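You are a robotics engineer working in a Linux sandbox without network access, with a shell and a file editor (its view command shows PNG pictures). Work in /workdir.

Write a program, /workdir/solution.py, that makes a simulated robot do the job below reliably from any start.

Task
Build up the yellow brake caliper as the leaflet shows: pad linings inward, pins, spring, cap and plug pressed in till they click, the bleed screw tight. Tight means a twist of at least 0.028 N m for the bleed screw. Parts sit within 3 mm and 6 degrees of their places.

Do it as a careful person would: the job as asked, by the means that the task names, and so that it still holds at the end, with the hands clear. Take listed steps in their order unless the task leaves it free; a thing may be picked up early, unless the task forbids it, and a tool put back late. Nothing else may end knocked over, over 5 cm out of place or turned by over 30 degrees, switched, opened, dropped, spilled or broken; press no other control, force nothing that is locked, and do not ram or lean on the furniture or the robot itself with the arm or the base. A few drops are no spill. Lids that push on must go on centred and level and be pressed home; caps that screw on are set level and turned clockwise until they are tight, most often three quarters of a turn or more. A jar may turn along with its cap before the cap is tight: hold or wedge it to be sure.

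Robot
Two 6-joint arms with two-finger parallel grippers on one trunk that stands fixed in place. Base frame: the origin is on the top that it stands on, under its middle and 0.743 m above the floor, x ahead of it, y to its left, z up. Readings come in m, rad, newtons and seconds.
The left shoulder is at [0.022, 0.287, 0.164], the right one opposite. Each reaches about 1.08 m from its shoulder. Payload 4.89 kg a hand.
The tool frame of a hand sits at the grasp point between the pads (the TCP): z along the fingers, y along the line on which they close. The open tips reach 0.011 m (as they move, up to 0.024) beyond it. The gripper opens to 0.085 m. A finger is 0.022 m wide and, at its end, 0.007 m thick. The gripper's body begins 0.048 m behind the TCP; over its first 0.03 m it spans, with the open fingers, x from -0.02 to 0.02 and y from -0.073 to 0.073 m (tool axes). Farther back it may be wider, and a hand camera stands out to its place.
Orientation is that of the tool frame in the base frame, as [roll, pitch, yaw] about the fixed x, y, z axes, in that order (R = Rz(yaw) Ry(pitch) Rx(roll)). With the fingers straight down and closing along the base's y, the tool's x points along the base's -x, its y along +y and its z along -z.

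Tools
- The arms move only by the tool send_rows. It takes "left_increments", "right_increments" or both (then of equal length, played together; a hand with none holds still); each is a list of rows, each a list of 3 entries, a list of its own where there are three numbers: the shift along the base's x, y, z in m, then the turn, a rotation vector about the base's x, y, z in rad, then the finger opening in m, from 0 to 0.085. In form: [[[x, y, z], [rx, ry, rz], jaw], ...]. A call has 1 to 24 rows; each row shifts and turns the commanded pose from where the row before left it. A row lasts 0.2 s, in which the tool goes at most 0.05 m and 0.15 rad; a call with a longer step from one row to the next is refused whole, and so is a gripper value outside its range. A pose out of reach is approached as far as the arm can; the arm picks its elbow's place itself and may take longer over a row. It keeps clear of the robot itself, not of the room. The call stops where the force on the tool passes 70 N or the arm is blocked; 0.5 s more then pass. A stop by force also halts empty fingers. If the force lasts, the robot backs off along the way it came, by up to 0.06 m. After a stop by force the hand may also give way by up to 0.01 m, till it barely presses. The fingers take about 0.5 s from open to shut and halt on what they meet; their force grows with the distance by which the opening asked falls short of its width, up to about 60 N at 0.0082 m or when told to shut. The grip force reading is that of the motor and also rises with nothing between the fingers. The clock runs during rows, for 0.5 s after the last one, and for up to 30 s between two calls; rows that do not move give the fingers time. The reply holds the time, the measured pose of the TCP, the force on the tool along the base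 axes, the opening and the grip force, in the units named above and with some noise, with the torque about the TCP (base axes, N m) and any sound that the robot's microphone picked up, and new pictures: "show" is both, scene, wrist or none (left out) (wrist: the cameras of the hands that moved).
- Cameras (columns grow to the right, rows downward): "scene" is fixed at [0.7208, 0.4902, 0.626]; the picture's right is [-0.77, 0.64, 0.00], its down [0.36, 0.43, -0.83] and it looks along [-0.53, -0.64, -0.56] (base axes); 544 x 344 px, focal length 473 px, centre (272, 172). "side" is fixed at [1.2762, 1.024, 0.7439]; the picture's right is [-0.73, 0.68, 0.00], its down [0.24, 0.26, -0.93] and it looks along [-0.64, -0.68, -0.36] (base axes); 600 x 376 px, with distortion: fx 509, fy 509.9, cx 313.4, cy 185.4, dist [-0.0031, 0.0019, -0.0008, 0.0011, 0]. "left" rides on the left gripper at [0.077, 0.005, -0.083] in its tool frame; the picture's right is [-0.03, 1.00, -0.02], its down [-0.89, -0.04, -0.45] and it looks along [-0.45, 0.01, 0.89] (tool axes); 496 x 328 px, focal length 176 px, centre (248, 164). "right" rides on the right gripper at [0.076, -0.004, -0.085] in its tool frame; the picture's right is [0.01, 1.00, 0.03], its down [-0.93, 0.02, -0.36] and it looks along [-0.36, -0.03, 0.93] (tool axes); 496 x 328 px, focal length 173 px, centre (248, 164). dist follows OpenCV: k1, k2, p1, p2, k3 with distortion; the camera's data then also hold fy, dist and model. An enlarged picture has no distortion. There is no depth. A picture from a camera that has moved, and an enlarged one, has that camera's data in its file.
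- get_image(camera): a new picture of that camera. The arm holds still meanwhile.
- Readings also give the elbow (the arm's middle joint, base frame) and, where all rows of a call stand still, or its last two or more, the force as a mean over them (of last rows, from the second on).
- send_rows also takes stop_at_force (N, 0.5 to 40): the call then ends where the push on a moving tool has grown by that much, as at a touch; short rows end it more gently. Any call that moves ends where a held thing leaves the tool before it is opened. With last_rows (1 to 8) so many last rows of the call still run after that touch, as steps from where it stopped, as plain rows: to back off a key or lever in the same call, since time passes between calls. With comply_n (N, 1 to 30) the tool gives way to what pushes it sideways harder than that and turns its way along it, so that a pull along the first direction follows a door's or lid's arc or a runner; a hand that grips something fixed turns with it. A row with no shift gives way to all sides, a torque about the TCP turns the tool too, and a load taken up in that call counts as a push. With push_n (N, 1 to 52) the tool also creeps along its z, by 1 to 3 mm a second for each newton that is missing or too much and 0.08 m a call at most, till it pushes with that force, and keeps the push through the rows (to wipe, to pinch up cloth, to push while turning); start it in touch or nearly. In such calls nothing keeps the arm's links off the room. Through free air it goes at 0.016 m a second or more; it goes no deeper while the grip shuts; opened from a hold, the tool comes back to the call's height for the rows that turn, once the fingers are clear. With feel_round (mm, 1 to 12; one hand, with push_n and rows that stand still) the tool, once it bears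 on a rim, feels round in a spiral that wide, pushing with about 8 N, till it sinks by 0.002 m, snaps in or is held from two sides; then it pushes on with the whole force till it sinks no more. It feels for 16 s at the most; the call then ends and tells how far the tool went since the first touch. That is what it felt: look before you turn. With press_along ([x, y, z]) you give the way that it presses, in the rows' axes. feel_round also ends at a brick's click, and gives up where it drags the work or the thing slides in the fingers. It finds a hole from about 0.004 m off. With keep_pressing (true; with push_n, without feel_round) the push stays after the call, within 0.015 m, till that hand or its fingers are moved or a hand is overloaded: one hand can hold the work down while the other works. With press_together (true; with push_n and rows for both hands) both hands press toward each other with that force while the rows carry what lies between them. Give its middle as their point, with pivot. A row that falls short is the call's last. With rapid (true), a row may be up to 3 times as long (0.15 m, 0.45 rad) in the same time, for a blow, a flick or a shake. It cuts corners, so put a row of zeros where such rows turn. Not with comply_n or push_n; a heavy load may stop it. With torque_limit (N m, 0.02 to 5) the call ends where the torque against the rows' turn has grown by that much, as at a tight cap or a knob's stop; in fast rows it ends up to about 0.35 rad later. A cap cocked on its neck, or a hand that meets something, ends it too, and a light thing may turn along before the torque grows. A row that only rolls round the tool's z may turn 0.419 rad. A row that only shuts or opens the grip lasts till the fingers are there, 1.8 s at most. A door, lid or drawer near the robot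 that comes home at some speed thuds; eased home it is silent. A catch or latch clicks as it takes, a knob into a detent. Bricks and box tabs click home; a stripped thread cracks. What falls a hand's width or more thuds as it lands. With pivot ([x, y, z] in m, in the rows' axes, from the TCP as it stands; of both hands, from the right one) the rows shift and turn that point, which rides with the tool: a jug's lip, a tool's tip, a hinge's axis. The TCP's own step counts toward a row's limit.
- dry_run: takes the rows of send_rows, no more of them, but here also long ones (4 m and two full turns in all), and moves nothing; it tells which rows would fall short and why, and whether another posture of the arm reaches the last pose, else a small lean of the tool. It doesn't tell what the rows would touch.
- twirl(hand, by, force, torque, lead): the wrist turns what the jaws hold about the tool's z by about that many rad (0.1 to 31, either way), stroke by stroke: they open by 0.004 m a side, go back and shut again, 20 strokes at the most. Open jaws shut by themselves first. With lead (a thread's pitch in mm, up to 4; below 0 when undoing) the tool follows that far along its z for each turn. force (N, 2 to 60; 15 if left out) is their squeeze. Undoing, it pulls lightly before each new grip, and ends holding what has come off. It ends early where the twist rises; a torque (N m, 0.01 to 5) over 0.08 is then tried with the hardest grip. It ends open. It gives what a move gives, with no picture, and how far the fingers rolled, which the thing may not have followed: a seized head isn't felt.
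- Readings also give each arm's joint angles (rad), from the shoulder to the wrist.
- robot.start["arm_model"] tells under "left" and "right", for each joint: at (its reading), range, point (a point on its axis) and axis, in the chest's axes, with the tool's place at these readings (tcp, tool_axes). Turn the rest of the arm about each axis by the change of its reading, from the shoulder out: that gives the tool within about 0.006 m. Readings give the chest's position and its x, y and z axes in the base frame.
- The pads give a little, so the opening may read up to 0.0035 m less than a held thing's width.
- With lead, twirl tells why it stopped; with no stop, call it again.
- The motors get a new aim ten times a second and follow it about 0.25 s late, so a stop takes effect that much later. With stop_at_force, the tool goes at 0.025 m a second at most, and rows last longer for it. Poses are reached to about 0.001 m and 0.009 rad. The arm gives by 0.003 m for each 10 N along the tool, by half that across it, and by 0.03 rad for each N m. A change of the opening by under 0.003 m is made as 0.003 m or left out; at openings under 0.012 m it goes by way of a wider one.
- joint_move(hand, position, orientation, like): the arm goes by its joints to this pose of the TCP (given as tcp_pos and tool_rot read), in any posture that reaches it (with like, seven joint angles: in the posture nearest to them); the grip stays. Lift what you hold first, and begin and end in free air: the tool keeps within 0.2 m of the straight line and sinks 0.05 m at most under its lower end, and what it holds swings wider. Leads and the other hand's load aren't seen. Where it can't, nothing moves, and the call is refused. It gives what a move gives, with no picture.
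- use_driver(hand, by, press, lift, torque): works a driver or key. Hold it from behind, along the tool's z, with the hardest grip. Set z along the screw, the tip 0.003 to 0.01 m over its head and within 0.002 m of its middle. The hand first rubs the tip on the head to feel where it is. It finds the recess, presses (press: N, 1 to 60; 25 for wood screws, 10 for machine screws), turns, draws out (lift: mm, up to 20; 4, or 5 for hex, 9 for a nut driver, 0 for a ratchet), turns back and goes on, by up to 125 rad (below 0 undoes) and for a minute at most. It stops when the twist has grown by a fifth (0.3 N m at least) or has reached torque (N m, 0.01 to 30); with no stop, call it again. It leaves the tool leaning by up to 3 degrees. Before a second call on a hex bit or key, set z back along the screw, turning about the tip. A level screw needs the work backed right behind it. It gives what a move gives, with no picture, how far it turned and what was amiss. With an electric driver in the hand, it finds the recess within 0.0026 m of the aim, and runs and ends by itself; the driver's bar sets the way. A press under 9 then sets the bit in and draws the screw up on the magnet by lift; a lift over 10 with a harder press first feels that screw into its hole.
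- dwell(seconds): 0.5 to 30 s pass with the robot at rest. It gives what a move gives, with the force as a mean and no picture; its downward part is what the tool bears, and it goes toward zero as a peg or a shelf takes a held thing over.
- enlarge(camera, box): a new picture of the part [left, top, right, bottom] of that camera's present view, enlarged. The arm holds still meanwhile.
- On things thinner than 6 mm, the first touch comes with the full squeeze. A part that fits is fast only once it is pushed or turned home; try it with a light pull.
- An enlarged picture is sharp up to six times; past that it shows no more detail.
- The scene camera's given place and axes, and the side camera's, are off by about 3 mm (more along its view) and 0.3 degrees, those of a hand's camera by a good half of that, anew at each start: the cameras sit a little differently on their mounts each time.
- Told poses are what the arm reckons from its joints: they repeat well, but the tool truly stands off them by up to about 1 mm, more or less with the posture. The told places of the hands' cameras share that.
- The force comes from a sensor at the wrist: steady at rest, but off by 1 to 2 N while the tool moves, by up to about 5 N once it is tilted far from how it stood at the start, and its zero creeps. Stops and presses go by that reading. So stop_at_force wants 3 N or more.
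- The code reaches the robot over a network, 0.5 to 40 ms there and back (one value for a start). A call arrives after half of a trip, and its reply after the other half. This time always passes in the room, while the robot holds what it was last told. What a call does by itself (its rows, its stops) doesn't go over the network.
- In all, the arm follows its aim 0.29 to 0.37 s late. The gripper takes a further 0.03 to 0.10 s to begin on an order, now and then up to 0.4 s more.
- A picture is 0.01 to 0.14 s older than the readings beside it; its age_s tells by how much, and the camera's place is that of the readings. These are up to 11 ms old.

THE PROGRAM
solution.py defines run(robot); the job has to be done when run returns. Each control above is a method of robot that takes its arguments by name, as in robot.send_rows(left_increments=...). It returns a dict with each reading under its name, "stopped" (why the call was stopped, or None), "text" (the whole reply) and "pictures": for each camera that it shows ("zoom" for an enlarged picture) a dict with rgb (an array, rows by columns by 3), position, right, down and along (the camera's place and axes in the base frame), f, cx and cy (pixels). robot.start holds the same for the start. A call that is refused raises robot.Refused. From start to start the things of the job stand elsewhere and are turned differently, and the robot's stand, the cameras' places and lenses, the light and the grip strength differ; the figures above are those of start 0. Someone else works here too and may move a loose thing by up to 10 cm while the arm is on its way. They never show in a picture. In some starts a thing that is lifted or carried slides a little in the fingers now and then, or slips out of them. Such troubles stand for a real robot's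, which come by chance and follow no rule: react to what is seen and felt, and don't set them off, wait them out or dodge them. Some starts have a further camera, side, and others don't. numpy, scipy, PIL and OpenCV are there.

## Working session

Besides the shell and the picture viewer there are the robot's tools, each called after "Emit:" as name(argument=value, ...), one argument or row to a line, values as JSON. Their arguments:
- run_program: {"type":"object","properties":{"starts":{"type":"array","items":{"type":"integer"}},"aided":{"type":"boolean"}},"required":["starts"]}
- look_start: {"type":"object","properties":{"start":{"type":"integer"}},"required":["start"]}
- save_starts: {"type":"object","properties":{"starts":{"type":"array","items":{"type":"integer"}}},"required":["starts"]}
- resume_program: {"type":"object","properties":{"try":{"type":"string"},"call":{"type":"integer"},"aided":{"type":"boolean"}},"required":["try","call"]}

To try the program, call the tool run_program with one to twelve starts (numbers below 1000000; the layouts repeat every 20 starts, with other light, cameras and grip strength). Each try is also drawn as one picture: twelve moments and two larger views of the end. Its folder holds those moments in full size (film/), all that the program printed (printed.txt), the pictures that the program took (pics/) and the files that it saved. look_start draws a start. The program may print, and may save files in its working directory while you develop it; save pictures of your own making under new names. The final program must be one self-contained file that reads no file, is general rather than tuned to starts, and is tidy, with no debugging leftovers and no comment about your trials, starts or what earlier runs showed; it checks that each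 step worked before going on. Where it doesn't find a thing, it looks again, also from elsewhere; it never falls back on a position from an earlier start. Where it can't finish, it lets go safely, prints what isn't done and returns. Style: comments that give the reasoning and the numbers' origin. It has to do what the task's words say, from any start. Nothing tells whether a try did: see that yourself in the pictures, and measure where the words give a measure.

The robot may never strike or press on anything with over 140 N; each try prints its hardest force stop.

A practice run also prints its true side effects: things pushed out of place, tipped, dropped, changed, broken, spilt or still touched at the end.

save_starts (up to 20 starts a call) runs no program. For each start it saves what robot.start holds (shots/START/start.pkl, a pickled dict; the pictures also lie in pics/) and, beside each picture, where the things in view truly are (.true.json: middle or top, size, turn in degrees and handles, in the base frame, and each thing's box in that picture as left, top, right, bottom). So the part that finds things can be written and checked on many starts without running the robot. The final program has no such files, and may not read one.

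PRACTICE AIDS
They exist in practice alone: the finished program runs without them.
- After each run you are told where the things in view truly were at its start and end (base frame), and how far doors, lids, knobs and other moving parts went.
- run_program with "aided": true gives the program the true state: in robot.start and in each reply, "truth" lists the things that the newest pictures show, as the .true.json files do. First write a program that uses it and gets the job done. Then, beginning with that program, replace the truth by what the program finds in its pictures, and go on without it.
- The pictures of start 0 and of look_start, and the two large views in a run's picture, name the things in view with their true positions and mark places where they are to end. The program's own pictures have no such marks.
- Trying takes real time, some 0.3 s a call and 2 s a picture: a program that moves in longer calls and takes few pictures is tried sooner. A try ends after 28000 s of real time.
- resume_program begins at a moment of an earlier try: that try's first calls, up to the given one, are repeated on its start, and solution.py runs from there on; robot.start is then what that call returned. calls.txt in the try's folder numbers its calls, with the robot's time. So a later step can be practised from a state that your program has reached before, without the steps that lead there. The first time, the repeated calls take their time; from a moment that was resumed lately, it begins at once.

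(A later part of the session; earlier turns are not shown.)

```bash
cd /workdir && cat src/g_rig.py src/h_room.py src/i_bench.py
```

```text
# ---------------------------------------------------------------------------------------------
# The robot's controls
# ---------------------------------------------------------------------------------------------

WIDE_OPEN, MOST_ROWS = 0.085, 24
ROW_SHIFT, ROW_TURN = 0.04, 0.14  # a little under what one row may take
GIVE = 0.3 * MM                   # how far the arm gives along the tool for each newton


class Rig:
    """The robot, with its latest readings and the number of clicks that it has heard."""

    def __init__(self, robot):
        self.robot, self.readings, self.clicks = robot, robot.start, 0
        self.pictures = robot.start["pictures"]
        self.cameras = {name: Camera(name, picture) for name, picture in self.pictures.items()}
        self.first_shots = [Shot(self.cameras[name], picture, robot.start)
                            for name, picture in self.pictures.items()]
        self.mounts = {shot.camera.name: self.tool(shot.camera.name).inverse() @ shot.told
                       for shot in self.first_shots if shot.camera.name in HANDS}
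        self.jaws = {hand: min(self.gap(hand), WIDE_OPEN) for hand in HANDS}
        self.tares = {hand: ZERO for hand in HANDS}

    def call(self, control, **arguments):
        """Runs a control; returns why it was stopped, or None."""
        try:
            self.readings = getattr(self.robot, control)(**arguments)
        except self.robot.Refused as refusal:
            return f"the robot refused: {refusal}"
        self.clicks += self.heard("snap") or self.heard("click")
        return self.readings["stopped"]

    def heard(self, sound):
        return sound in str(self.readings.get("heard"))

    def tool(self, hand):
        return tool_pose(self.readings, hand)

    def gap(self, hand):
        return self.readings[f"{hand}_finger_gap"]

    def force(self, hand):
        return np.array(self.readings.get(f"{hand}_mean force", self.readings[f"{hand}_contact_force"]))

    def tare(self, hand):
        self.stay(hand, 2)
        self.tares[hand] = self.force(hand)

    def load(self, hand):
        """The force that has come onto the tool since it was last tared."""
        return self.force(hand) - self.tares[hand]

    def twist(self, hand):
        """The torque that resists a clockwise roll. One reading is off by up to 0.03 N m, hence five."""
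        torques = []
        for _ in range(5):
            self.call("dwell", seconds=0.5)
            torques.append(self.readings[f"{hand}_torque"])
        return -np.mean(torques, 0) @ self.tool(hand).R[:, 2]

    def shot(self, name):
        return Shot(self.cameras[name], self.robot.get_image(camera=name)["pictures"][name], self.readings)

    def close_ups(self, names, points, margin, covers=()):
        """Enlarged pictures of the points and so much around them, from those of the cameras that
        have a good part of them in view."""
        shots = []
        for name in names:
            camera = self.cameras[name]
            view = Shot(camera, self.pictures[name], self.readings)
            if name in HANDS:
                view.told = self.tool(name) @ self.mounts[name]
            if view.shows(points, covers).mean() < 0.2:
                continue
            pixels = view.project(points).clip(0, camera.size)
            span = np.ptp(pixels, axis=0) + 2 * margin * view.scale(points.mean(0))
            half = camera.size / 2 * np.clip((span / camera.size).max(), 1 / 6, 0.98)
            middle = np.clip((pixels.min(0) + pixels.max(0)) / 2, half, camera.size - half)
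            reply = self.robot.enlarge(camera=name, box=[*(middle - half).tolist(), *(middle + half).tolist()])
            shots.append(Shot(camera, reply["pictures"]["zoom"], self.readings))
        return shots

    def rows(self, hand, poses, pace=ROW_SHIFT, spin_pace=ROW_TURN):
        rows, last = [], self.tool(hand)
        for pose in poses:
            shift, spin = pose.p - last.p, turn_between(last.R, pose.R)
            count = max(1, math.ceil(norm(shift) / pace), math.ceil(norm(spin) / spin_pace))
            rows += [[(shift / count).tolist(), (spin / count).tolist(), float(self.jaws[hand])]] * count
            last = pose
        return rows

    def reaches(self, hand, poses):
        """Whether the arm can pass through the poses without meeting a joint's stop or the robot."""
        some = poses[::-math.ceil(len(poses) / MOST_ROWS)][::-1]
        reply = self.robot.dry_run(**{f"{hand}_increments": self.rows(hand, some, math.inf, math.inf)})
        return not any("fall short" in key for key in reply)

    def move(self, hand, *poses, pace=ROW_SHIFT, spin_pace=ROW_TURN, **limits):
        """Goes through the poses in straight lines; returns why it was stopped, or None."""
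        rows = self.rows(hand, poses, pace, spin_pace)
        for at in range(0, len(rows), MOST_ROWS):
            stopped = self.call("send_rows", **{f"{hand}_increments": rows[at:at + MOST_ROWS]}, **limits)
            if stopped:
                return stopped
        return None

    def shift(self, hand, by, **options):
        return self.move(hand, self.tool(hand).shifted(by), **options)

    def roll(self, hand, angle, spin_pace, lead=0.0, **limits):
        """Rolls the tool about its z, and advances it by lead for each turn."""
        goal = self.tool(hand) @ upright(lead * angle / math.tau * Z, angle)
        return self.move(hand, goal, spin_pace=spin_pace, **limits)

    def ease(self, hand):
        """Takes the load off the tool, a little less each time than the arm is said to give."""
        for _ in range(6):
            load, along = self.load(hand), self.tool(hand).R[:, 2]
            if norm(load) < 5:
                break
            self.shift(hand, GIVE * (0.7 * load + 0.3 * (load @ along) * along))

    def stay(self, hand, rows, **options):
        return self.move(hand, *[self.tool(hand)] * rows, **options)

    def grip(self, hand, jaw):
        self.jaws[hand] = jaw
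        self.stay(hand, 1)

    def settle(self, hand, pose, point=ZERO, within=0.5 * MM):
        """Brings the tool, and above all that point of its frame, exactly to a pose nearby. The
        joints stick and slip by about 1 mm, so each round makes up only a part of the miss."""
        for share in (1, 0.7, 0.6, 0.6, 0.5, 0.5, 0.5):
            now = self.tool(hand)
            miss, spin = pose.out(point) - now.out(point), turn_between(now.R, pose.R)
            if norm(miss) < within and norm(spin) < 0.008:
                break
            axes = turn(share * spin) @ now.R
            stopped = self.move(hand, Pose(now.out(point) + share * miss - axes @ point, axes), pace=0.015)
            if stopped:
                raise Trouble(stopped)


# ---------------------------------------------------------------------------------------------
# Getting about: room for the arms, and ways through it
# ---------------------------------------------------------------------------------------------

ROOM_WANTED = 0.02  # round the arms, and round the fingers while they travel


class Room:
    """The free space between things, the bench top, the mast and the other arm's balls."""

    def __init__(self, things, bench, balls):
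        skins = [thing.pose.out(thing.shape.skin) for thing in things]
        self.tree = cKDTree(np.vstack([9 * Z] + skins))
        self.bench, self.balls = bench, np.vstack([MAST, balls])

    def gaps(self, balls):
        to_things = self.tree.query(balls[:, :3], distance_upper_bound=0.12)[0]
        return np.minimum(np.minimum(to_things, balls[:, 2] - self.bench) - balls[:, 3],
                          gaps_between(balls, self.balls))

    def around(self, posture, jaw, at_fingers=ROOM_WANTED):
        """1 if the arm has all the room wanted, 0 if it touches."""
        if not posture.reached:
            return -9.0
        balls = hand_balls(round(jaw, 3))
        wanted = np.interp(balls[:, 2], [-0.09, -0.02], [ROOM_WANTED, at_fingers])
        shoulder, upper_arm, *rest = posture.arm
        hand = posture.carried(balls)
        hand_gaps = np.minimum(self.gaps(hand), gaps_between(hand, np.vstack([shoulder, upper_arm])))
        return min(1.0, (hand_gaps / wanted).min(), self.gaps(np.vstack([upper_arm, *rest])).min() / ROOM_WANTED)

    def along(self, hand, path, jaw, load):
        """The least room on a path: for the arm, and for its load (balls in the tool frame)."""
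        postures = [Posture(hand, pose) for pose in path]
        return np.array([min(self.around(posture, jaw) for posture in postures),
                         self.gaps(np.vstack([posture.carried(load) for posture in postures])).min(initial=ROOM_WANTED) / ROOM_WANTED])

    def way(self, hand, start, goal, jaw, load, reaches):
        """The poses on the way from one to another that has the most room for the least detour: up,
        across and down, if need be by a bow out to the front. Its ends may be tighter than the rest.
        Returns None if there is no way that the arm also reaches."""
        at_ends = self.along(hand, [start, goal], jaw, load)
        best_worth, best = -math.inf, None
        for bow, rise in sorted(itertools.product((0, 0.08, 0.2), (0, 0.04, 0.1, 0.16, 0.24, 0.32)), key=sum):
            if best_worth > at_ends.mean() + 1 - bow - rise:
                break
            level = min(start.p[2], goal.p[2]) + rise
            first, last = (pose.shifted(max(0, level - pose.p[2]) * Z) for pose in (start, goal))
            corners = [first, first.shifted(bow * X), last.shifted(bow * X), last]
            across = [pose for a, b in zip(corners, corners[1:]) for pose in swung(hand, a, b)] or [last]
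            up, down = swung(hand, start, first), swung(hand, last, goal)
            room_across = self.along(hand, across, jaw, load)
            room = np.minimum(room_across, self.along(hand, up + down + [start], jaw, load))
            worth, path = room.mean() + room_across.min() - bow - rise, up + across + down
            if worth > best_worth and np.all(room > np.minimum(at_ends, 0) - 0.25) and reaches(hand, path):
                best_worth, best = worth, path + [goal]
        return best


def swung(hand, start, goal):
    """Tool poses, about a row apart, between two. Swing and roll change evenly, so the wrist turns
    the way round that its joint allows."""
    first, last = bearings(hand, start), bearings(hand, goal)
    leans = [turn_between(np.eye(3), held_out(hand, *at).R.T @ pose.R) for at, pose in ((first, start), (last, goal))]
    swing, _, _, roll = last - first
    count = math.ceil(max(1.2 * norm(goal.p - start.p) / ROW_SHIFT,
                          (abs(swing - roll) + norm(leans[1] - leans[0])) / ROW_TURN) - 1e-3)
    return [held_out(hand, *(first + t * (last - first))) @ Pose(ZERO, turn((1 - t) * leans[0] + t * leans[1]))
            for t in np.linspace(0, 1, count + 1)[1:]]


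def parked(hand, swing):
    """An arm folded up high, over all that stands on the bench and over the other arm's wrist."""
    return held_out(hand, swing, 0.27, 0.6, -1.5)


class Bench:
    """What stands where, and the arms' moves among it."""

    def __init__(self, rig):
        self.rig = rig
        self.things = []
        self.height, self.size = 0.0, 1.0  # of the bench top, and of the job's things
        self.busy = None                   # the hand that was last at work

    def others(self, *but):
        """The things whose places are known and that no hand holds."""
        return [thing for thing in self.things if thing.pose and not thing.hand and thing not in but]

    def balls(self, hand, tool, first_limb=0):
        posture = Posture(hand, tool)
        return np.vstack([*posture.arm[first_limb:], posture.carried(hand_balls(WIDE_OPEN))])

    def room(self, hand, but=None, alone=False):
        """The room for an arm. With alone, only the shoulder of the other one counts."""
        other = OTHER[hand], self.rig.tool(OTHER[hand])
        return Room(self.others(but), self.height, Posture(*other).arm[0] if alone else self.balls(*other))

    def route(self, hand, goal):
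        """The poses that take a hand, with what it holds, through free air to a goal, or None."""
        loads = [thing.pose.out(thing.shape.skin[::12]) for thing in self.things if thing.hand == hand]
        load = np.insert(np.vstack([np.zeros((0, 3))] + loads), 3, 4 * MM, axis=1)
        return self.room(hand).way(hand, self.rig.tool(hand), goal, self.rig.jaws[hand], load, self.rig.reaches)

    def travel(self, hand, goal, route=None):
        route = route or self.route(hand, goal)
        if not route:
            raise Trouble(f"the {hand} arm has no free way to {goal.p.round(3)}")
        stopped = self.rig.move(hand, *route)
        if stopped:
            raise Trouble(stopped)

    def swings(self, hand):
        """The swings that an arm can get to: the foot of its upper arm sweeps round some 70 mm over
        the bench and cannot pass a taller thing."""
        room, now = self.room(hand, alone=True), Posture(hand, self.rig.tool(hand)).swing

        def gap(swing):
            return room.gaps(Posture(hand, parked(hand, swing)).arm[1]).min()

        least = min(2 * MM, gap(now) - MM)
        return [now] + [swing for step in (-0.1, 0.1) for swing in itertools.takewhile(
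            lambda swing: abs(swing) < 2 and gap(swing) > least, itertools.count(now + step, step))]

    def parking(self, hand):
        """Returns a function that tells, for poses of this hand, how much room the other arm can
        leave them (1 is plenty) and where it best waits for that, swinging as little as may be."""
        idle, own = OTHER[hand], self.swings(hand)
        room, swings = self.room(idle, alone=True), self.swings(idle)
        stands = [(pose, self.balls(idle, pose, 1), room.around(Posture(idle, pose), WIDE_OPEN) / 3 - abs(swing - swings[0]) / 10)
                  for swing in swings for pose in [parked(idle, swing)]]

        def best_for(poses):
            needed = np.vstack([self.balls(hand, pose) for pose in poses])
            rated = [(min(1, gaps_between(balls, needed).min() / (3 * ROOM_WANTED)), worth, pose)
                     for pose, balls, worth in stands]
            left, _, pose = max(rated, key=lambda entry: entry[0] + entry[1])
            gets_there = all(min(own) - 0.1 < Posture(hand, pose).swing < max(own) + 0.1 for pose in poses)
            return (min(1, 3 * left) if gets_there else -1), pose

        return best_for

    def make_way(self, hand, poses):
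        idle, pose = OTHER[hand], self.parking(hand)(poses)[1]
        if norm(self.rig.tool(idle).p - pose.p) > 0.01:
            self.travel(idle, pose)
        self.busy = hand

    def viewpoints(self, hand, place, aside=0.0):
        """Poses with room to spare from which the hand's camera looks down on a place of the bench,
        past the fingers, in the order of their roll."""
        room, found = self.room(hand, alone=True), []
        for yaw in np.arange(8) * 45 * DEG:
            axes = pointing_down(yaw)
            poses = [Pose(place * (1, 1, 0) + (self.height + height) * Z + axes @ (-0.035, aside, 0), axes)
                     for height in (0.19, 0.26, 0.34)]
            found += [pose for pose in poses if room.around(Posture(hand, pose), WIDE_OPEN) > 0.6][:1]
        return sorted(found, key=lambda pose: Posture(hand, pose).roll)

    def look_at(self, place, span):
        """A close-up of a place of the bench from a hand over it, if one can get there."""
        def effort(choice):
            hand, pose = choice
            _, reach, height, roll = bearings(hand, pose)
            # Close to its shoulder an arm stands in its own view.
            return ((hand != self.busy) + 10 * height + 20 * max(0, 0.33 - reach) +
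                    0.3 * abs(roll - Posture(hand, self.rig.tool(hand)).roll))

        parking = functools.cache(self.parking)
        choices = sorted(((hand, pose) for hand in HANDS for pose in self.viewpoints(hand, place)), key=effort)
        for hand, pose in itertools.islice(((hand, pose) for hand, pose in choices if parking(hand)([pose])[0] > 0.5), 4):
            self.make_way(hand, [pose, pose.shifted(-0.1 * Z)])
            route = self.route(hand, pose)
            if route:
                self.travel(hand, pose, route)
                break
        square = place + box((-span, 0, span), (-span, 0, span), (0.02,))
        return self.rig.close_ups([self.busy], square, 0)
```

```bash
cd /workdir && cat src/j_parts.py src/k_survey.py
```

```text
# ---------------------------------------------------------------------------------------------
# The parts: how each is held, and how it goes in
# ---------------------------------------------------------------------------------------------

# tips: the fingertips' pose in the part's frame. width: the opening read when it is held there.
# cost: how much room the grip is worth less than the best one. short: how far from its seat the
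# part is when the fingers are in the way and have to take it anew.
Grip = collections.namedtuple("Grip", "tips width cost short")

# nose: the point that enters first. way: where it goes, in the caliper's frame. stroke: from the
# nose entering to the seat. spins: the turns about z that leave the part as it is. squeeze: how far
# the jaws are told to shut beyond its width. bears: how far before its seat it may come to a stop
# by right, to be pressed or screwed on from there. clicks: whether it has a catch.
Kind = collections.namedtuple("Kind", "shape colour grips nose way stroke spins squeeze bears clicks")

LEANS = (0, -12, 12, -22, 22)


def grips_at(x, z, lowest, width, yaws, leans=LEANS, cost=0.0, short=0.0):
    """Grips with the fingers' middle line through a point (mm) and their lowest corner at a level.
    They may lean about the line on which they close, which takes the wrist round what is near."""
    grips = []
    for yaw, lean in itertools.product(yaws, leans):
        sin, cos = abs(math.sin(lean * DEG)), math.cos(lean * DEG)
        depth = (z - lowest - CORNER_X * sin - CORNER_RADIUS * (1 - cos)) / cos
        line = Pose(MM * np.array([x, 0, z]), pointing_down(yaw * DEG) @ turn(lean * DEG * Y))
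        grips.append(Grip(line @ Pose(depth * MM * Z), width * MM, cost + abs(lean) / 100, short * MM))
    return grips


def pin_grips():
    """By the head, best with the camera over the point. Where the hand cannot get that far back
    from the caliper, by the shank between the cradle's posts, to be fed in hand over hand."""
    grips = []
    for (yaw, cost), lean in itertools.product(((0, 0.0), (180, 0.6)), LEANS):
        ahead = 11.5 + abs(lean) / 7  # from the fingers' middle to where they meet the washer
        grips += grips_at(-ahead, 0, -8, 9.1, [yaw], [lean], cost)
        for x, width in ((2, 9.1), (17, 5), (25, 5), (34, 5), (39, 5), (43, 5), (47, 5)):
            grips += grips_at(x, 0, -8, width, [yaw], [lean], cost + 0.6 + x / 50, short=x + ahead + 1.5)
    return grips


def at(x, y, z, yaw=0, tip=ZERO):
    """A pose from mm and degrees: first tipped by a rotation vector, then turned by yaw."""
    return Pose(MM * np.array([x, y, z]), turn(yaw * DEG * Z) @ turn(np.multiply(tip, DEG)))


FULL_GRIP = 10 * MM
STROKE = 120 * DEG  # the wrist turns the screw by two flats at a time
ALL_ROUND, FLATS = range(0, 360, 30), range(0, 360, 60)
# By the back plate's top, in the middle, where the fingers pass between the caliper's lugs.
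PAD_KIND = Kind(PAD, DRAB, grips_at(0, -8, -16, 4.7, (0, 180)),
                -PAD_HEIGHT * MM * Z, -Z, 70.5 * MM, [0], FULL_GRIP, 2 * MM, False)
PIN_KIND = Kind(PIN, DRAB, pin_grips(), PIN_LENGTH * MM * X, Y, PIN_LENGTH * MM, [0], FULL_GRIP, 42 * MM, True)
# By the walls of its hat, so that the fingers stay clear of the pads.
SPRING_KIND = Kind(SPRING, STEEL, grips_at(0, 20, 12.5, 17.3, (90, 270)),
                   ZERO, -Z, 10 * MM, [0, 180], FULL_GRIP, 5 * MM, True)
# By two flats of its hexagon, and upright, as the wrist has to turn it.
SCREW_KIND = Kind(SCREW, BRASS, grips_at(0, -14, -17.3, 10.5, FLATS, [0]),
                  -SCREW_LENGTH * MM * Z, -Z, 10.1 * MM, FLATS, 5 * MM, 8 * MM, False)
PLUG_KIND = Kind(PLUG, RED, grips_at(0, -5, -9.5, 12.4, ALL_ROUND),
                 -PLUG_LENGTH * MM * Z, -Z, 9 * MM, ALL_ROUND, FULL_GRIP, 5 * MM, True)
# The cap is hollow rubber: a full grip flattens it to 7 mm.
CAP_KIND = Kind(CAP, BLACK, grips_at(0, -5, -9, 12.8, ALL_ROUND),
                -CAP_LENGTH * MM * Z, -Z, 11 * MM, ALL_ROUND, 6 * MM, 6 * MM, True)

# Where the parts are laid out: the holder, the places in it, and how far from them they may sit.
HOLES = ((24, 42.7), (71.75, 42.7))
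HOMES = {
    PAD: (RACK, [at(x, slot * RACK_SLOT_Y + side * 4.77, RACK_FLOOR + PAD_HEIGHT, 90 - 90 * side)
                 for slot in (-1, 1) for side in (-1, 1) for x in range(-28, 29, 7)], 0.002),
    PIN: (BLOCK, [at(x, side * CRADLE_Y, CRADLE_Z, 90 * side) for x in CRADLE_XS for side in (-1, 1)], 0.01),
    SCREW: (BLOCK, [at(x, y, 38.6, yaw) for x, y in HOLES for yaw in (0, 20, 40)], 0.005),
    PLUG: (BLOCK, [at(x, y, 32.1) for x, y in HOLES], 0.005),
    CAP: (BLOCK, [], 0)}

# The ways that a part can lie on a level top.
RESTS = {
    PAD: [at(0, 0, PAD_HEIGHT), at(0, 36, PLATE_HALF, 0, -90 * X), at(0, -36, -LINING_Y, 0, 90 * X)],
    PIN: [at(-35, 0, 4.55, 0, 1.6 * Y)],
    SPRING: [at(0, 0, 0), at(0, 0, 10.55, 0, 90 * X), at(0, 0, SPRING_HEIGHT, 0, 180 * X)],
    SCREW: [at(0, -15, 5.3, 0, 90 * X)],
    PLUG: [at(0, 0, PLUG_LENGTH), at(0, -11, 6.1, 0, 102 * X), at(0, -11, 13.5, 0, 64 * X), at(0, 0, 0, 0, 180 * X)],
    CAP: [at(0, 0, CAP_LENGTH), at(0, -7, 6.4, 0, 90 * X), at(0, 0, 0, 0, 180 * X)]}

# seat: the part's place in the caliper's frame, turned the way that suits the hand.
Plan = collections.namedtuple("Plan", "hand grip seat tools")


class Part(Body):
    """A body that has a seat on the caliper. Its pose is None while it has yet to be found."""

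    def __init__(self, name, kind, seat):
        super().__init__(kind.shape, None)
        self.name, self.kind, self.seat = name, kind, seat
        self.fast = False  # whether it has clicked, or been screwed tight
        self.traces = []   # the places where it was last known to be, the latest first
        self.failures = []  # the plans that came to nothing

    def lose(self, place):
        self.pose, self.hand, self.traces = None, None, [place] + self.traces


def tool_at(pose, grip):
    """The tool's pose when it holds a part that is at this pose."""
    tips = pose @ grip.tips
    return Pose(tips.p - finger_reach(grip.width) * tips.R[:, 2], tips.R)


def opening(grip):
    """The jaws' opening on the way to a grip and away from it: 5 mm to spare on each side."""
    return grip.width + 10 * MM


def hovering(tool):
    """The pose from which the camera takes its last look at a part, with the fingers clear of it."""
    return tool @ Pose(-0.05 * Z)


# A part sets out with its nose so far before the hole. Before that it is measured so far higher up,
# where it is clear of the caliper even if it has slid in the fingers.
STAND_OFF, OVER_SEAT = 3 * MM, 16 * MM


# Turns in the caliper's frame that swing a pin's head up or aside, the smallest first.
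SLANTS = sorted(box(range(-12, 1), [0], range(-20, 21)), key=norm)


def on_way(part, seat, caliper, back):
    """A part's pose so far before its seat. Where the mast stands close before the caliper, a pin
    enters aslant, by as little as takes its head past; its lug, 13 mm deep, has play for that."""
    pose = caliper.pose @ seat.shifted(-back * part.kind.way)
    if part.shape is not PIN:
        return pose
    hinge = Pose(pose.out(min(back + 6.5 * MM, PIN_LENGTH) * X), caliper.pose.R)
    slanted = (hinge @ at(0, 0, 0, 0, slant) @ hinge.inverse() @ pose for slant in SLANTS)
    return next((pin for pin in slanted if MAST_STEM.clearance(pin.out(PIN.patch.skin)) > 1.5 * MM), pose)


def short_of_seat(part, pose, caliper):
    """How far a part's nose is from where it belongs: back along its way, and to the side."""
    off = caliper.pose.into(pose.out(part.kind.nose)) - part.seat.out(part.kind.nose)
    back = -off @ part.kind.way
    return back, norm(off + back * part.kind.way)


def is_begun(part, pose, caliper):
    """Whether a part at this pose sits in its hole, if not all the way."""
    back, aside = short_of_seat(part, pose, caliper)
    return back < part.kind.stroke - MM and aside < 6 * MM


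def choose_plan(part, bench, caliper):
    """The way to take a part to its seat that leaves the most room, and the tool poses on it. A part
    that already sits in its hole only has to be pushed on."""
    kind, ranked = part.kind, []
    begun, back = is_begun(part, part.pose, caliper), short_of_seat(part, part.pose, caliper)[0]
    grips = [grip for grip in kind.grips if not begun or grip.short <= max(0, back - 10 * MM)]
    seats, before = spun(part.seat, kind.spins), functools.cache(lambda seat, by: on_way(part, seat, caliper, by))
    for hand in HANDS:
        room, known = bench.room(hand, but=part, alone=True), {}
        for grip, seat in itertools.product(grips, seats):
            if begun and norm(turn_between(part.pose.R, caliper.pose.R @ seat.R)) > 0.6:
                continue
            tools = [tool_at(part.pose, grip), tool_at(before(seat, grip.short), grip)]
            tools += [hovering(tool) for tool in tools]
            if not begun:
                tools += [tool_at(before(seat, kind.stroke + STAND_OFF), grip).shifted(up * Z) for up in (0, OVER_SEAT)]
            if part.shape is SCREW:
                tools += [tools[1] @ upright(ZERO, share * STROKE) for share in (0.25, 0.5, 0.75, 1, 1.25)]
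            keys = [(*tool.p.round(3), *tool.R.round(2).flat, grip.width) for tool in tools]
            for key, tool in zip(keys, tools):
                if key not in known:
                    posture = Posture(hand, tool)
                    known[key] = room.around(posture, opening(grip), at_fingers=1.5 * MM), posture.roll
            rooms, rolls = zip(*(known[key] for key in keys))
            cost = grip.cost + 0.1 * (hand != bench.busy) + 0.02 * (np.ptp(rolls) + np.abs(rolls).max())
            cost += sum(0.08 * (failed.hand == hand) + 0.05 * (failed.grip is grip) for failed in part.failures)
            ranked.append((min(rooms), cost, Plan(hand, grip, seat, tools)))
    parking, best_worth, best = functools.cache(bench.parking), -math.inf, None
    for room, cost, plan in sorted(ranked, key=lambda entry: entry[1] - entry[0]):
        if room > 0 and room - cost > best_worth:
            room = min(room, parking(plan.hand)(plan.tools)[0])
            if room > 0 and room - cost > best_worth:
                best_worth, best = room - cost, plan
    if not best:
        raise Trouble(f"neither hand has room to take the {part.name} to its seat")
    return best


# ---------------------------------------------------------------------------------------------
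# Finding the things
# ---------------------------------------------------------------------------------------------

# The share of its edges that is found for a thing that is there is 0.5 to 0.9, by chance under 0.4.
SURE, LIKELY = 0.53, 0.42
PLAIN = 0.62  # the same for the best of the many poses that are tried for a loose part
WORK_RADIUS = 0.6  # the job's things stand round the caliper; what is further off is another's


class Survey:
    """Finds the things on the bench and keeps their places up to date."""

    def __init__(self, bench, parts):
        self.bench, self.rig, self.parts = bench, bench.rig, parts
        self.caliper, self.leaflet, self.block, self.rack = self.large = [
            Body(shape, None) for shape in (CALIPER, LEAFLET, BLOCK, RACK)]
        bench.things = self.large + parts
        self.wide_shots = [shot for shot in self.rig.first_shots if shot.camera.name != "side"]
        self.caliper_shots = []
        self.calibrated = set()

    def look_around(self):
        """Finds the large things. Till then the arms only draw back, rise and roll."""
        wanted = ((self.caliper, YELLOW), (self.leaflet, PAPER), (self.block, WOOD), (self.rack, WOOD))
        for furthest, height, rolls in ((0.45, 0.5, (-1.5, -2.85)), (0.35, 0.62, (-2.2, 0)), (0.27, 0.42, (-1, -2))):
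            for roll in rolls:
                for hand in HANDS:
                    swing, reach, _, _ = bearings(hand, self.wide_shots[0].tools[hand])
                    goal = held_out(hand, swing, np.clip(reach - 0.04, 0.22, furthest), height, roll)
                    self.rig.move(hand, *swung(hand, self.rig.tool(hand), goal))
                self.wide_shots += [self.rig.shot(hand) for hand in HANDS]
            self.wide_shots.append(self.rig.shot("scene"))
            if all(thing.pose or self.find_upright(thing, colour) for thing, colour in wanted):
                return
        raise Trouble("the caliper, the leaflet, the block and the rack were not all found")

    def candidates(self, shape, colour, count):
        """Poses on the bench where the colours suggest such a thing."""
        places = ColourMap(self.wide_shots, self.bench.height).places(
            shape, colour, self.bench.size, [thing for thing in self.large if thing.pose])
        return itertools.islice((pose for pose in itertools.islice(places, 40) if self.is_near(pose.p)), count)

    def is_near(self, place):
        return not self.caliper.pose or norm(place - self.caliper.pose.p) < WORK_RADIUS

    def find_upright(self, thing, colour):
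        """Tries the likely places of a thing with close-ups from all cameras, where they stand."""
        shape, others, found = thing.shape, self.bench.others(thing), []
        # The caliper tells the bench's height and the size; only the leaflet has a size of its own.
        doubts = doubt(0.01, 0.004 if shape is CALIPER else 0.001, 0, 0.1, 0.04 * (shape in (CALIPER, LEAFLET)))
        for guess in self.candidates(shape, colour, 5):
            if thing is self.leaflet:
                shots = self.wide_shots[-8:]
                poses = [pose for size in (0.95, 1, 1.06) for pose in spun(Pose(guess.p, guess.R, size), range(-12, 13, 4))]
            else:
                shots = self.rig.close_ups(self.rig.cameras, guess.out(shape.skin[::20]), 0.05, others)
                poses = spun(guess, [half + angle for half in (0, 180) for angle in range(-40, 41, 8)])
            body = match_among(shape, poses, shots, 0.02 + shape.radius / 8, doubts, others)
            if thing is self.caliper and calibrated_fit(body, shots, doubts, [*2 * NEAR, *NEAR]) < LIKELY:
                for camera in self.rig.cameras.values():
                    camera.reset()
            found.append((body, shots))
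            if body.match > (LIKELY if thing is self.caliper else SURE):
                break
        best, shots = max(found, key=lambda entry: entry[0].match, default=(thing, []))
        if best.match < LIKELY:
            return False
        thing.pose = best.pose
        if thing is self.caliper:
            self.bench.height, self.bench.size, self.caliper_shots = thing.pose.p[2], thing.pose.s, shots
        right_way_round(thing, shots, doubts, others)
        if thing is self.rack:
            self.sort_out(thing, shots)  # the pads stand tall enough to be in an arm's way
        return True

    def calibrate(self, hand):
        """Looks at the caliper from three sides and at the hand's own fingers. That gives the true
        seat of its camera, and the caliper's place and size to about half a millimetre."""
        bench, rig, caliper = self.bench, self.rig, self.caliper
        if hand in self.calibrated:
            return
        # A sideways step gives the depth, a half turn the camera's own offset.
        poses = [pose for roll, aside in ((-1.5, 0.09), (-1.5, -0.09), (1.5, 0.09))
                 for pose in sorted(bench.viewpoints(hand, caliper.pose.p, aside),
                                    key=lambda pose: abs(Posture(hand, pose).roll - roll) + 10 * pose.p[2])[:1]]
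        bench.make_way(hand, poses)
        rig.grip(hand, WIDE_OPEN)
        shots = []
        for pose in poses:
            bench.travel(hand, pose)
            shots += rig.close_ups([hand], caliper.pose.out(CALIPER.skin[::20]), 5 * MM)
        pads = box((-0.011, 0.011), (-0.05, 0.05), (-0.027, 0.011))
        shots += rig.close_ups([hand], rig.tool(hand).out(pads), 4 * MM)
        doubts = doubt(0.01, 0.01, 0.001, 0.05, 0.03)
        self.caliper_shots += shots
        calibrated_fit(caliper, self.caliper_shots, doubts, [*2 * NEAR, *NEAR], bench.others())
        if judge(caliper, shots, bench.others()) < LIKELY:
            raise Trouble("the caliper does not show clearly from close by")
        self.calibrated.add(hand)
        rise = caliper.pose.p[2] - bench.height
        bench.height, bench.size = caliper.pose.p[2], caliper.pose.s
        for thing in bench.others(caliper, self.leaflet):
            thing.pose = Pose(thing.pose.p + rise * Z, thing.pose.R, bench.size)

    def sort_out(self, holder, shots):
        """Looks in a holder's places for those of its parts that have yet to be seen."""
        for part in self.parts:
            shape, homes, play = HOMES.get(part.shape, (None,) * 3)
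            if shape is holder.shape and not part.pose and homes:
                self.pick_out(part, [holder.pose @ home for home in homes], play, shots, 0.3 if part.shape is PAD else LIKELY)
            elif shape is holder.shape and not part.pose:
                body = self.spot(part, shots[0])
                part.pose = body.pose if body.match > PLAIN else None

    def best_of(self, part, poses, reach, shots):
        """The best match for a part so far round some poses; it counts only if it has its colour."""
        others, colour = self.bench.others(part), part.kind.colour
        body = match_among(part.shape, poses, shots, reach, doubt(3 * MM, 0.4 * MM, 0.003, 0.1), others, colour)
        if body.pose and max(tint(body, shot, colour, others) for shot in shots) < 0.3:
            body.match = 0.0
        return body

    def pick_out(self, part, poses, reach, shots, enough):
        """Looks for a part so far round some poses, and takes its pose if it is there."""
        body = self.best_of(part, poses, reach, shots)
        if body.match >= enough:
            part.pose = body.pose
        return body.match >= enough

    def confirm(self, part, shots):
        """Whether a part still lies where it was seen, give or take a few mm; measures it anew."""
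        poses = spun(part.pose, (-20, 0, 20) if part.shape is SCREW else (0,))
        body = max((self.best_of(part, poses, reach, shots) for reach in (0, 5 * MM)), key=lambda body: body.match)
        if body.match >= LIKELY:
            part.pose = body.pose
        return body.match >= LIKELY

    def spot(self, part, shot):
        """Looks closely at whatever has a part's colour and breadth in a picture from above, and
        tries it in each way that it can lie on what is there. Returns the best match."""
        bench, patch, colour = self.bench, part.shape.patch, part.kind.colour
        others, best, looks = bench.others(part), Body(part.shape, None), 0
        breadth = math.sqrt(np.sort(np.ptp(patch.corners, axis=0))[:2].prod())
        scale = shot.scale(shot.at_height(shot.size / 2, bench.height))
        for pixel in itertools.islice(blobs(shot, colour, breadth * scale), 30):
            ray = shot.at_height(pixel, bench.height + np.arange(0.25, 110, 0.5) * MM)
            free = ray[shot.shows(ray, self.large)]
            if not len(free) or not shot.shows(ray[8:9], [self.leaflet])[0] or not self.is_near(free[0]):
                continue
            for close in self.rig.close_ups([shot.camera.name], free[:20], 2 * part.shape.radius):
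                for rest in RESTS[part.shape]:
                    poses = spun(upright(free[0], 0, bench.size) @ rest, range(0, 360, 6 if part.shape.radius > 0.03 else 15))
                    middles = [pose.out(patch.middle) for pose in poses]
                    poses = [pose.shifted(shot.at_height(pixel, middle[2]) - middle) for pose, middle in zip(poses, middles)]
                    body = self.best_of(part, poses, patch.radius, [close])
                    if body.match > best.match:
                        doubted = sum(norm(body.pose.p - place) < 0.02 for place in part.traces[1:])
                        body.match = plainness(body, close, BENCH if len(free) == len(ray) else WOOD, others) * 0.85 ** doubted
                    best = max(best, body, key=lambda body: body.match)
            looks += 1
            if best.match > PLAIN or looks == 8:
                break
        return best

    def in_hole(self, part, shots):
        """The best match for a part that sits in the caliper, anywhere along its way in."""
        backs = np.arange(0, part.kind.stroke, 5 * MM)
        return self.settled(part, [on_way(part, part.seat, self.caliper, back) for back in backs], shots)

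    def settled(self, part, poses, shots):
        """Fits a part that sits in its hole, from several first poses; the first is the likeliest.
        The hole holds it sideways but lets it tilt: a pin that is half out droops by some 4 degrees."""
        kind, caliper = part.kind, self.caliper.pose
        mouth = Pose(caliper.out(part.seat.out(kind.nose) - (kind.stroke - 6 * MM) * kind.way), caliper.R)
        play = 2 * MM if part.shape in (PAD, SPRING) else 0.3 * MM
        doubts = np.array([*np.maximum(play, 3 * MM * np.abs(kind.way)), 0.04, 0.04, 0.1 if part.shape is SCREW else 0.02, 0])
        turns = {PIN: [ZERO, 4 * X], SCREW: [ZERO, -20 * Z, 20 * Z]}.get(part.shape, [ZERO])
        bodies = [Body(part.shape, mouth @ at(0, 0, 0, 0, by) @ mouth.inverse() @ pose) for pose in poses for by in turns]
        for body in bodies:
            fit(body, shots, doubts, NEAR, self.bench.others(part), hinge=mouth)
        return max(bodies, key=lambda body: body.match + 0.04 * (body in bodies[:len(turns)]))

    def follow(self, holder, shots):
        """Measures a holder again, as someone may have moved it along with what is on it."""
        before, others = holder.pose, self.bench.others(holder)
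        riders = [part for part in others if part in self.parts and
                  np.all(np.abs(before.into(part.pose.p)[:2]) < holder.shape.corners.max(0)[:2])]
        doubts, near = doubt(5 * MM, 0.3 * MM, 0, 0.05), Body(holder.shape, before)
        if fit(near, shots, doubts, NEAR, others) < LIKELY and near.points > 100:
            near = match_among(holder.shape, spun(before, range(-40, 41, 5)), shots, 0.11, doubts, self.large[:2])
        if near.match > LIKELY and near.points > 100:
            holder.pose = near.pose
            for part in riders:
                part.pose = holder.pose @ before.inverse() @ part.pose

    def places_for(self, part):
        """Where to look: where it last was, in its holder, where its colour shows, round the caliper."""
        yield from part.traces[:2]
        yield from (holder.pose.p for holder in self.large if holder.shape is HOMES.get(part.shape, [None])[0])
        self.wide_shots += [self.rig.shot(name) for name in (*HANDS, "scene")]
        if part.shape is SPRING:
            yield from (pose.p for pose in self.candidates(SPRING, STEEL, 2))
        yield from (self.caliper.pose.out((x, y, 0)) for x in (-0.2, 0.2, 0, -0.4, 0.4) for y in (0.12, -0.08))

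    def find(self, part):
        """Looks for a part from above, place after place, till it is sure or has looked everywhere."""
        seen, found = [], [Body(part.shape, None)]
        for place in self.places_for(part):
            place = place * (1, 1, 0) + self.bench.height * Z
            if any(norm(place - other) < 0.04 for other in seen):
                continue
            seen.append(place)
            for shot in self.bench.look_at(place, 0.12):
                for holder in (self.block, self.rack):
                    if norm(holder.pose.p - place) < 0.2:
                        self.follow(holder, [shot])
                        self.sort_out(holder, [shot])
                if part.pose:
                    return
                if part.traces and norm(self.caliper.pose.p - place) < 0.12:
                    seated = (self.caliper.pose @ part.seat).out(part.shape.skin)
                    found.append(self.in_hole(part, self.close_look(shot.camera.name, seated, part.kind.stroke)))
                if found[-1].match < PLAIN:
                    found.append(self.spot(part, shot))
            if found[-1].match > PLAIN:
                break
        best = max(found, key=lambda body: body.match)
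        if best.match < 0.35:
            raise Trouble("it was not found")
        part.pose = best.pose

    def close_look(self, hand, points, margin=0.025):
        """Close-ups near the caliper, from the hand and the fixed cameras. An arm's told pose is off
        by up to 1 mm, so the caliper is measured anew by its camera, and the others are tied to that."""
        caliper, fixed = self.caliper, [name for name in self.rig.cameras if name not in HANDS]
        covers = [thing for thing in self.bench.things if thing.pose and thing is not caliper]
        shots = self.rig.close_ups([hand], points, max(margin, 0.025))
        if hand in self.calibrated:
            fit(caliper, shots, doubt(0.7 * MM, 0.1 * MM, 0, 0.001), FINE, covers)
        for shot in self.rig.close_ups(fixed, points, max(margin, 0.025), [self.leaflet]):
            gauge = Body(CALIPER, caliper.pose)
            if fit(gauge, [shot], doubt(1.5 * MM, 1.5 * MM), NEAR[1:], covers) > LIKELY:
                shot.told = shot.told.shifted(caliper.pose.p - gauge.pose.p)
                shots.append(shot)
        return shots
```

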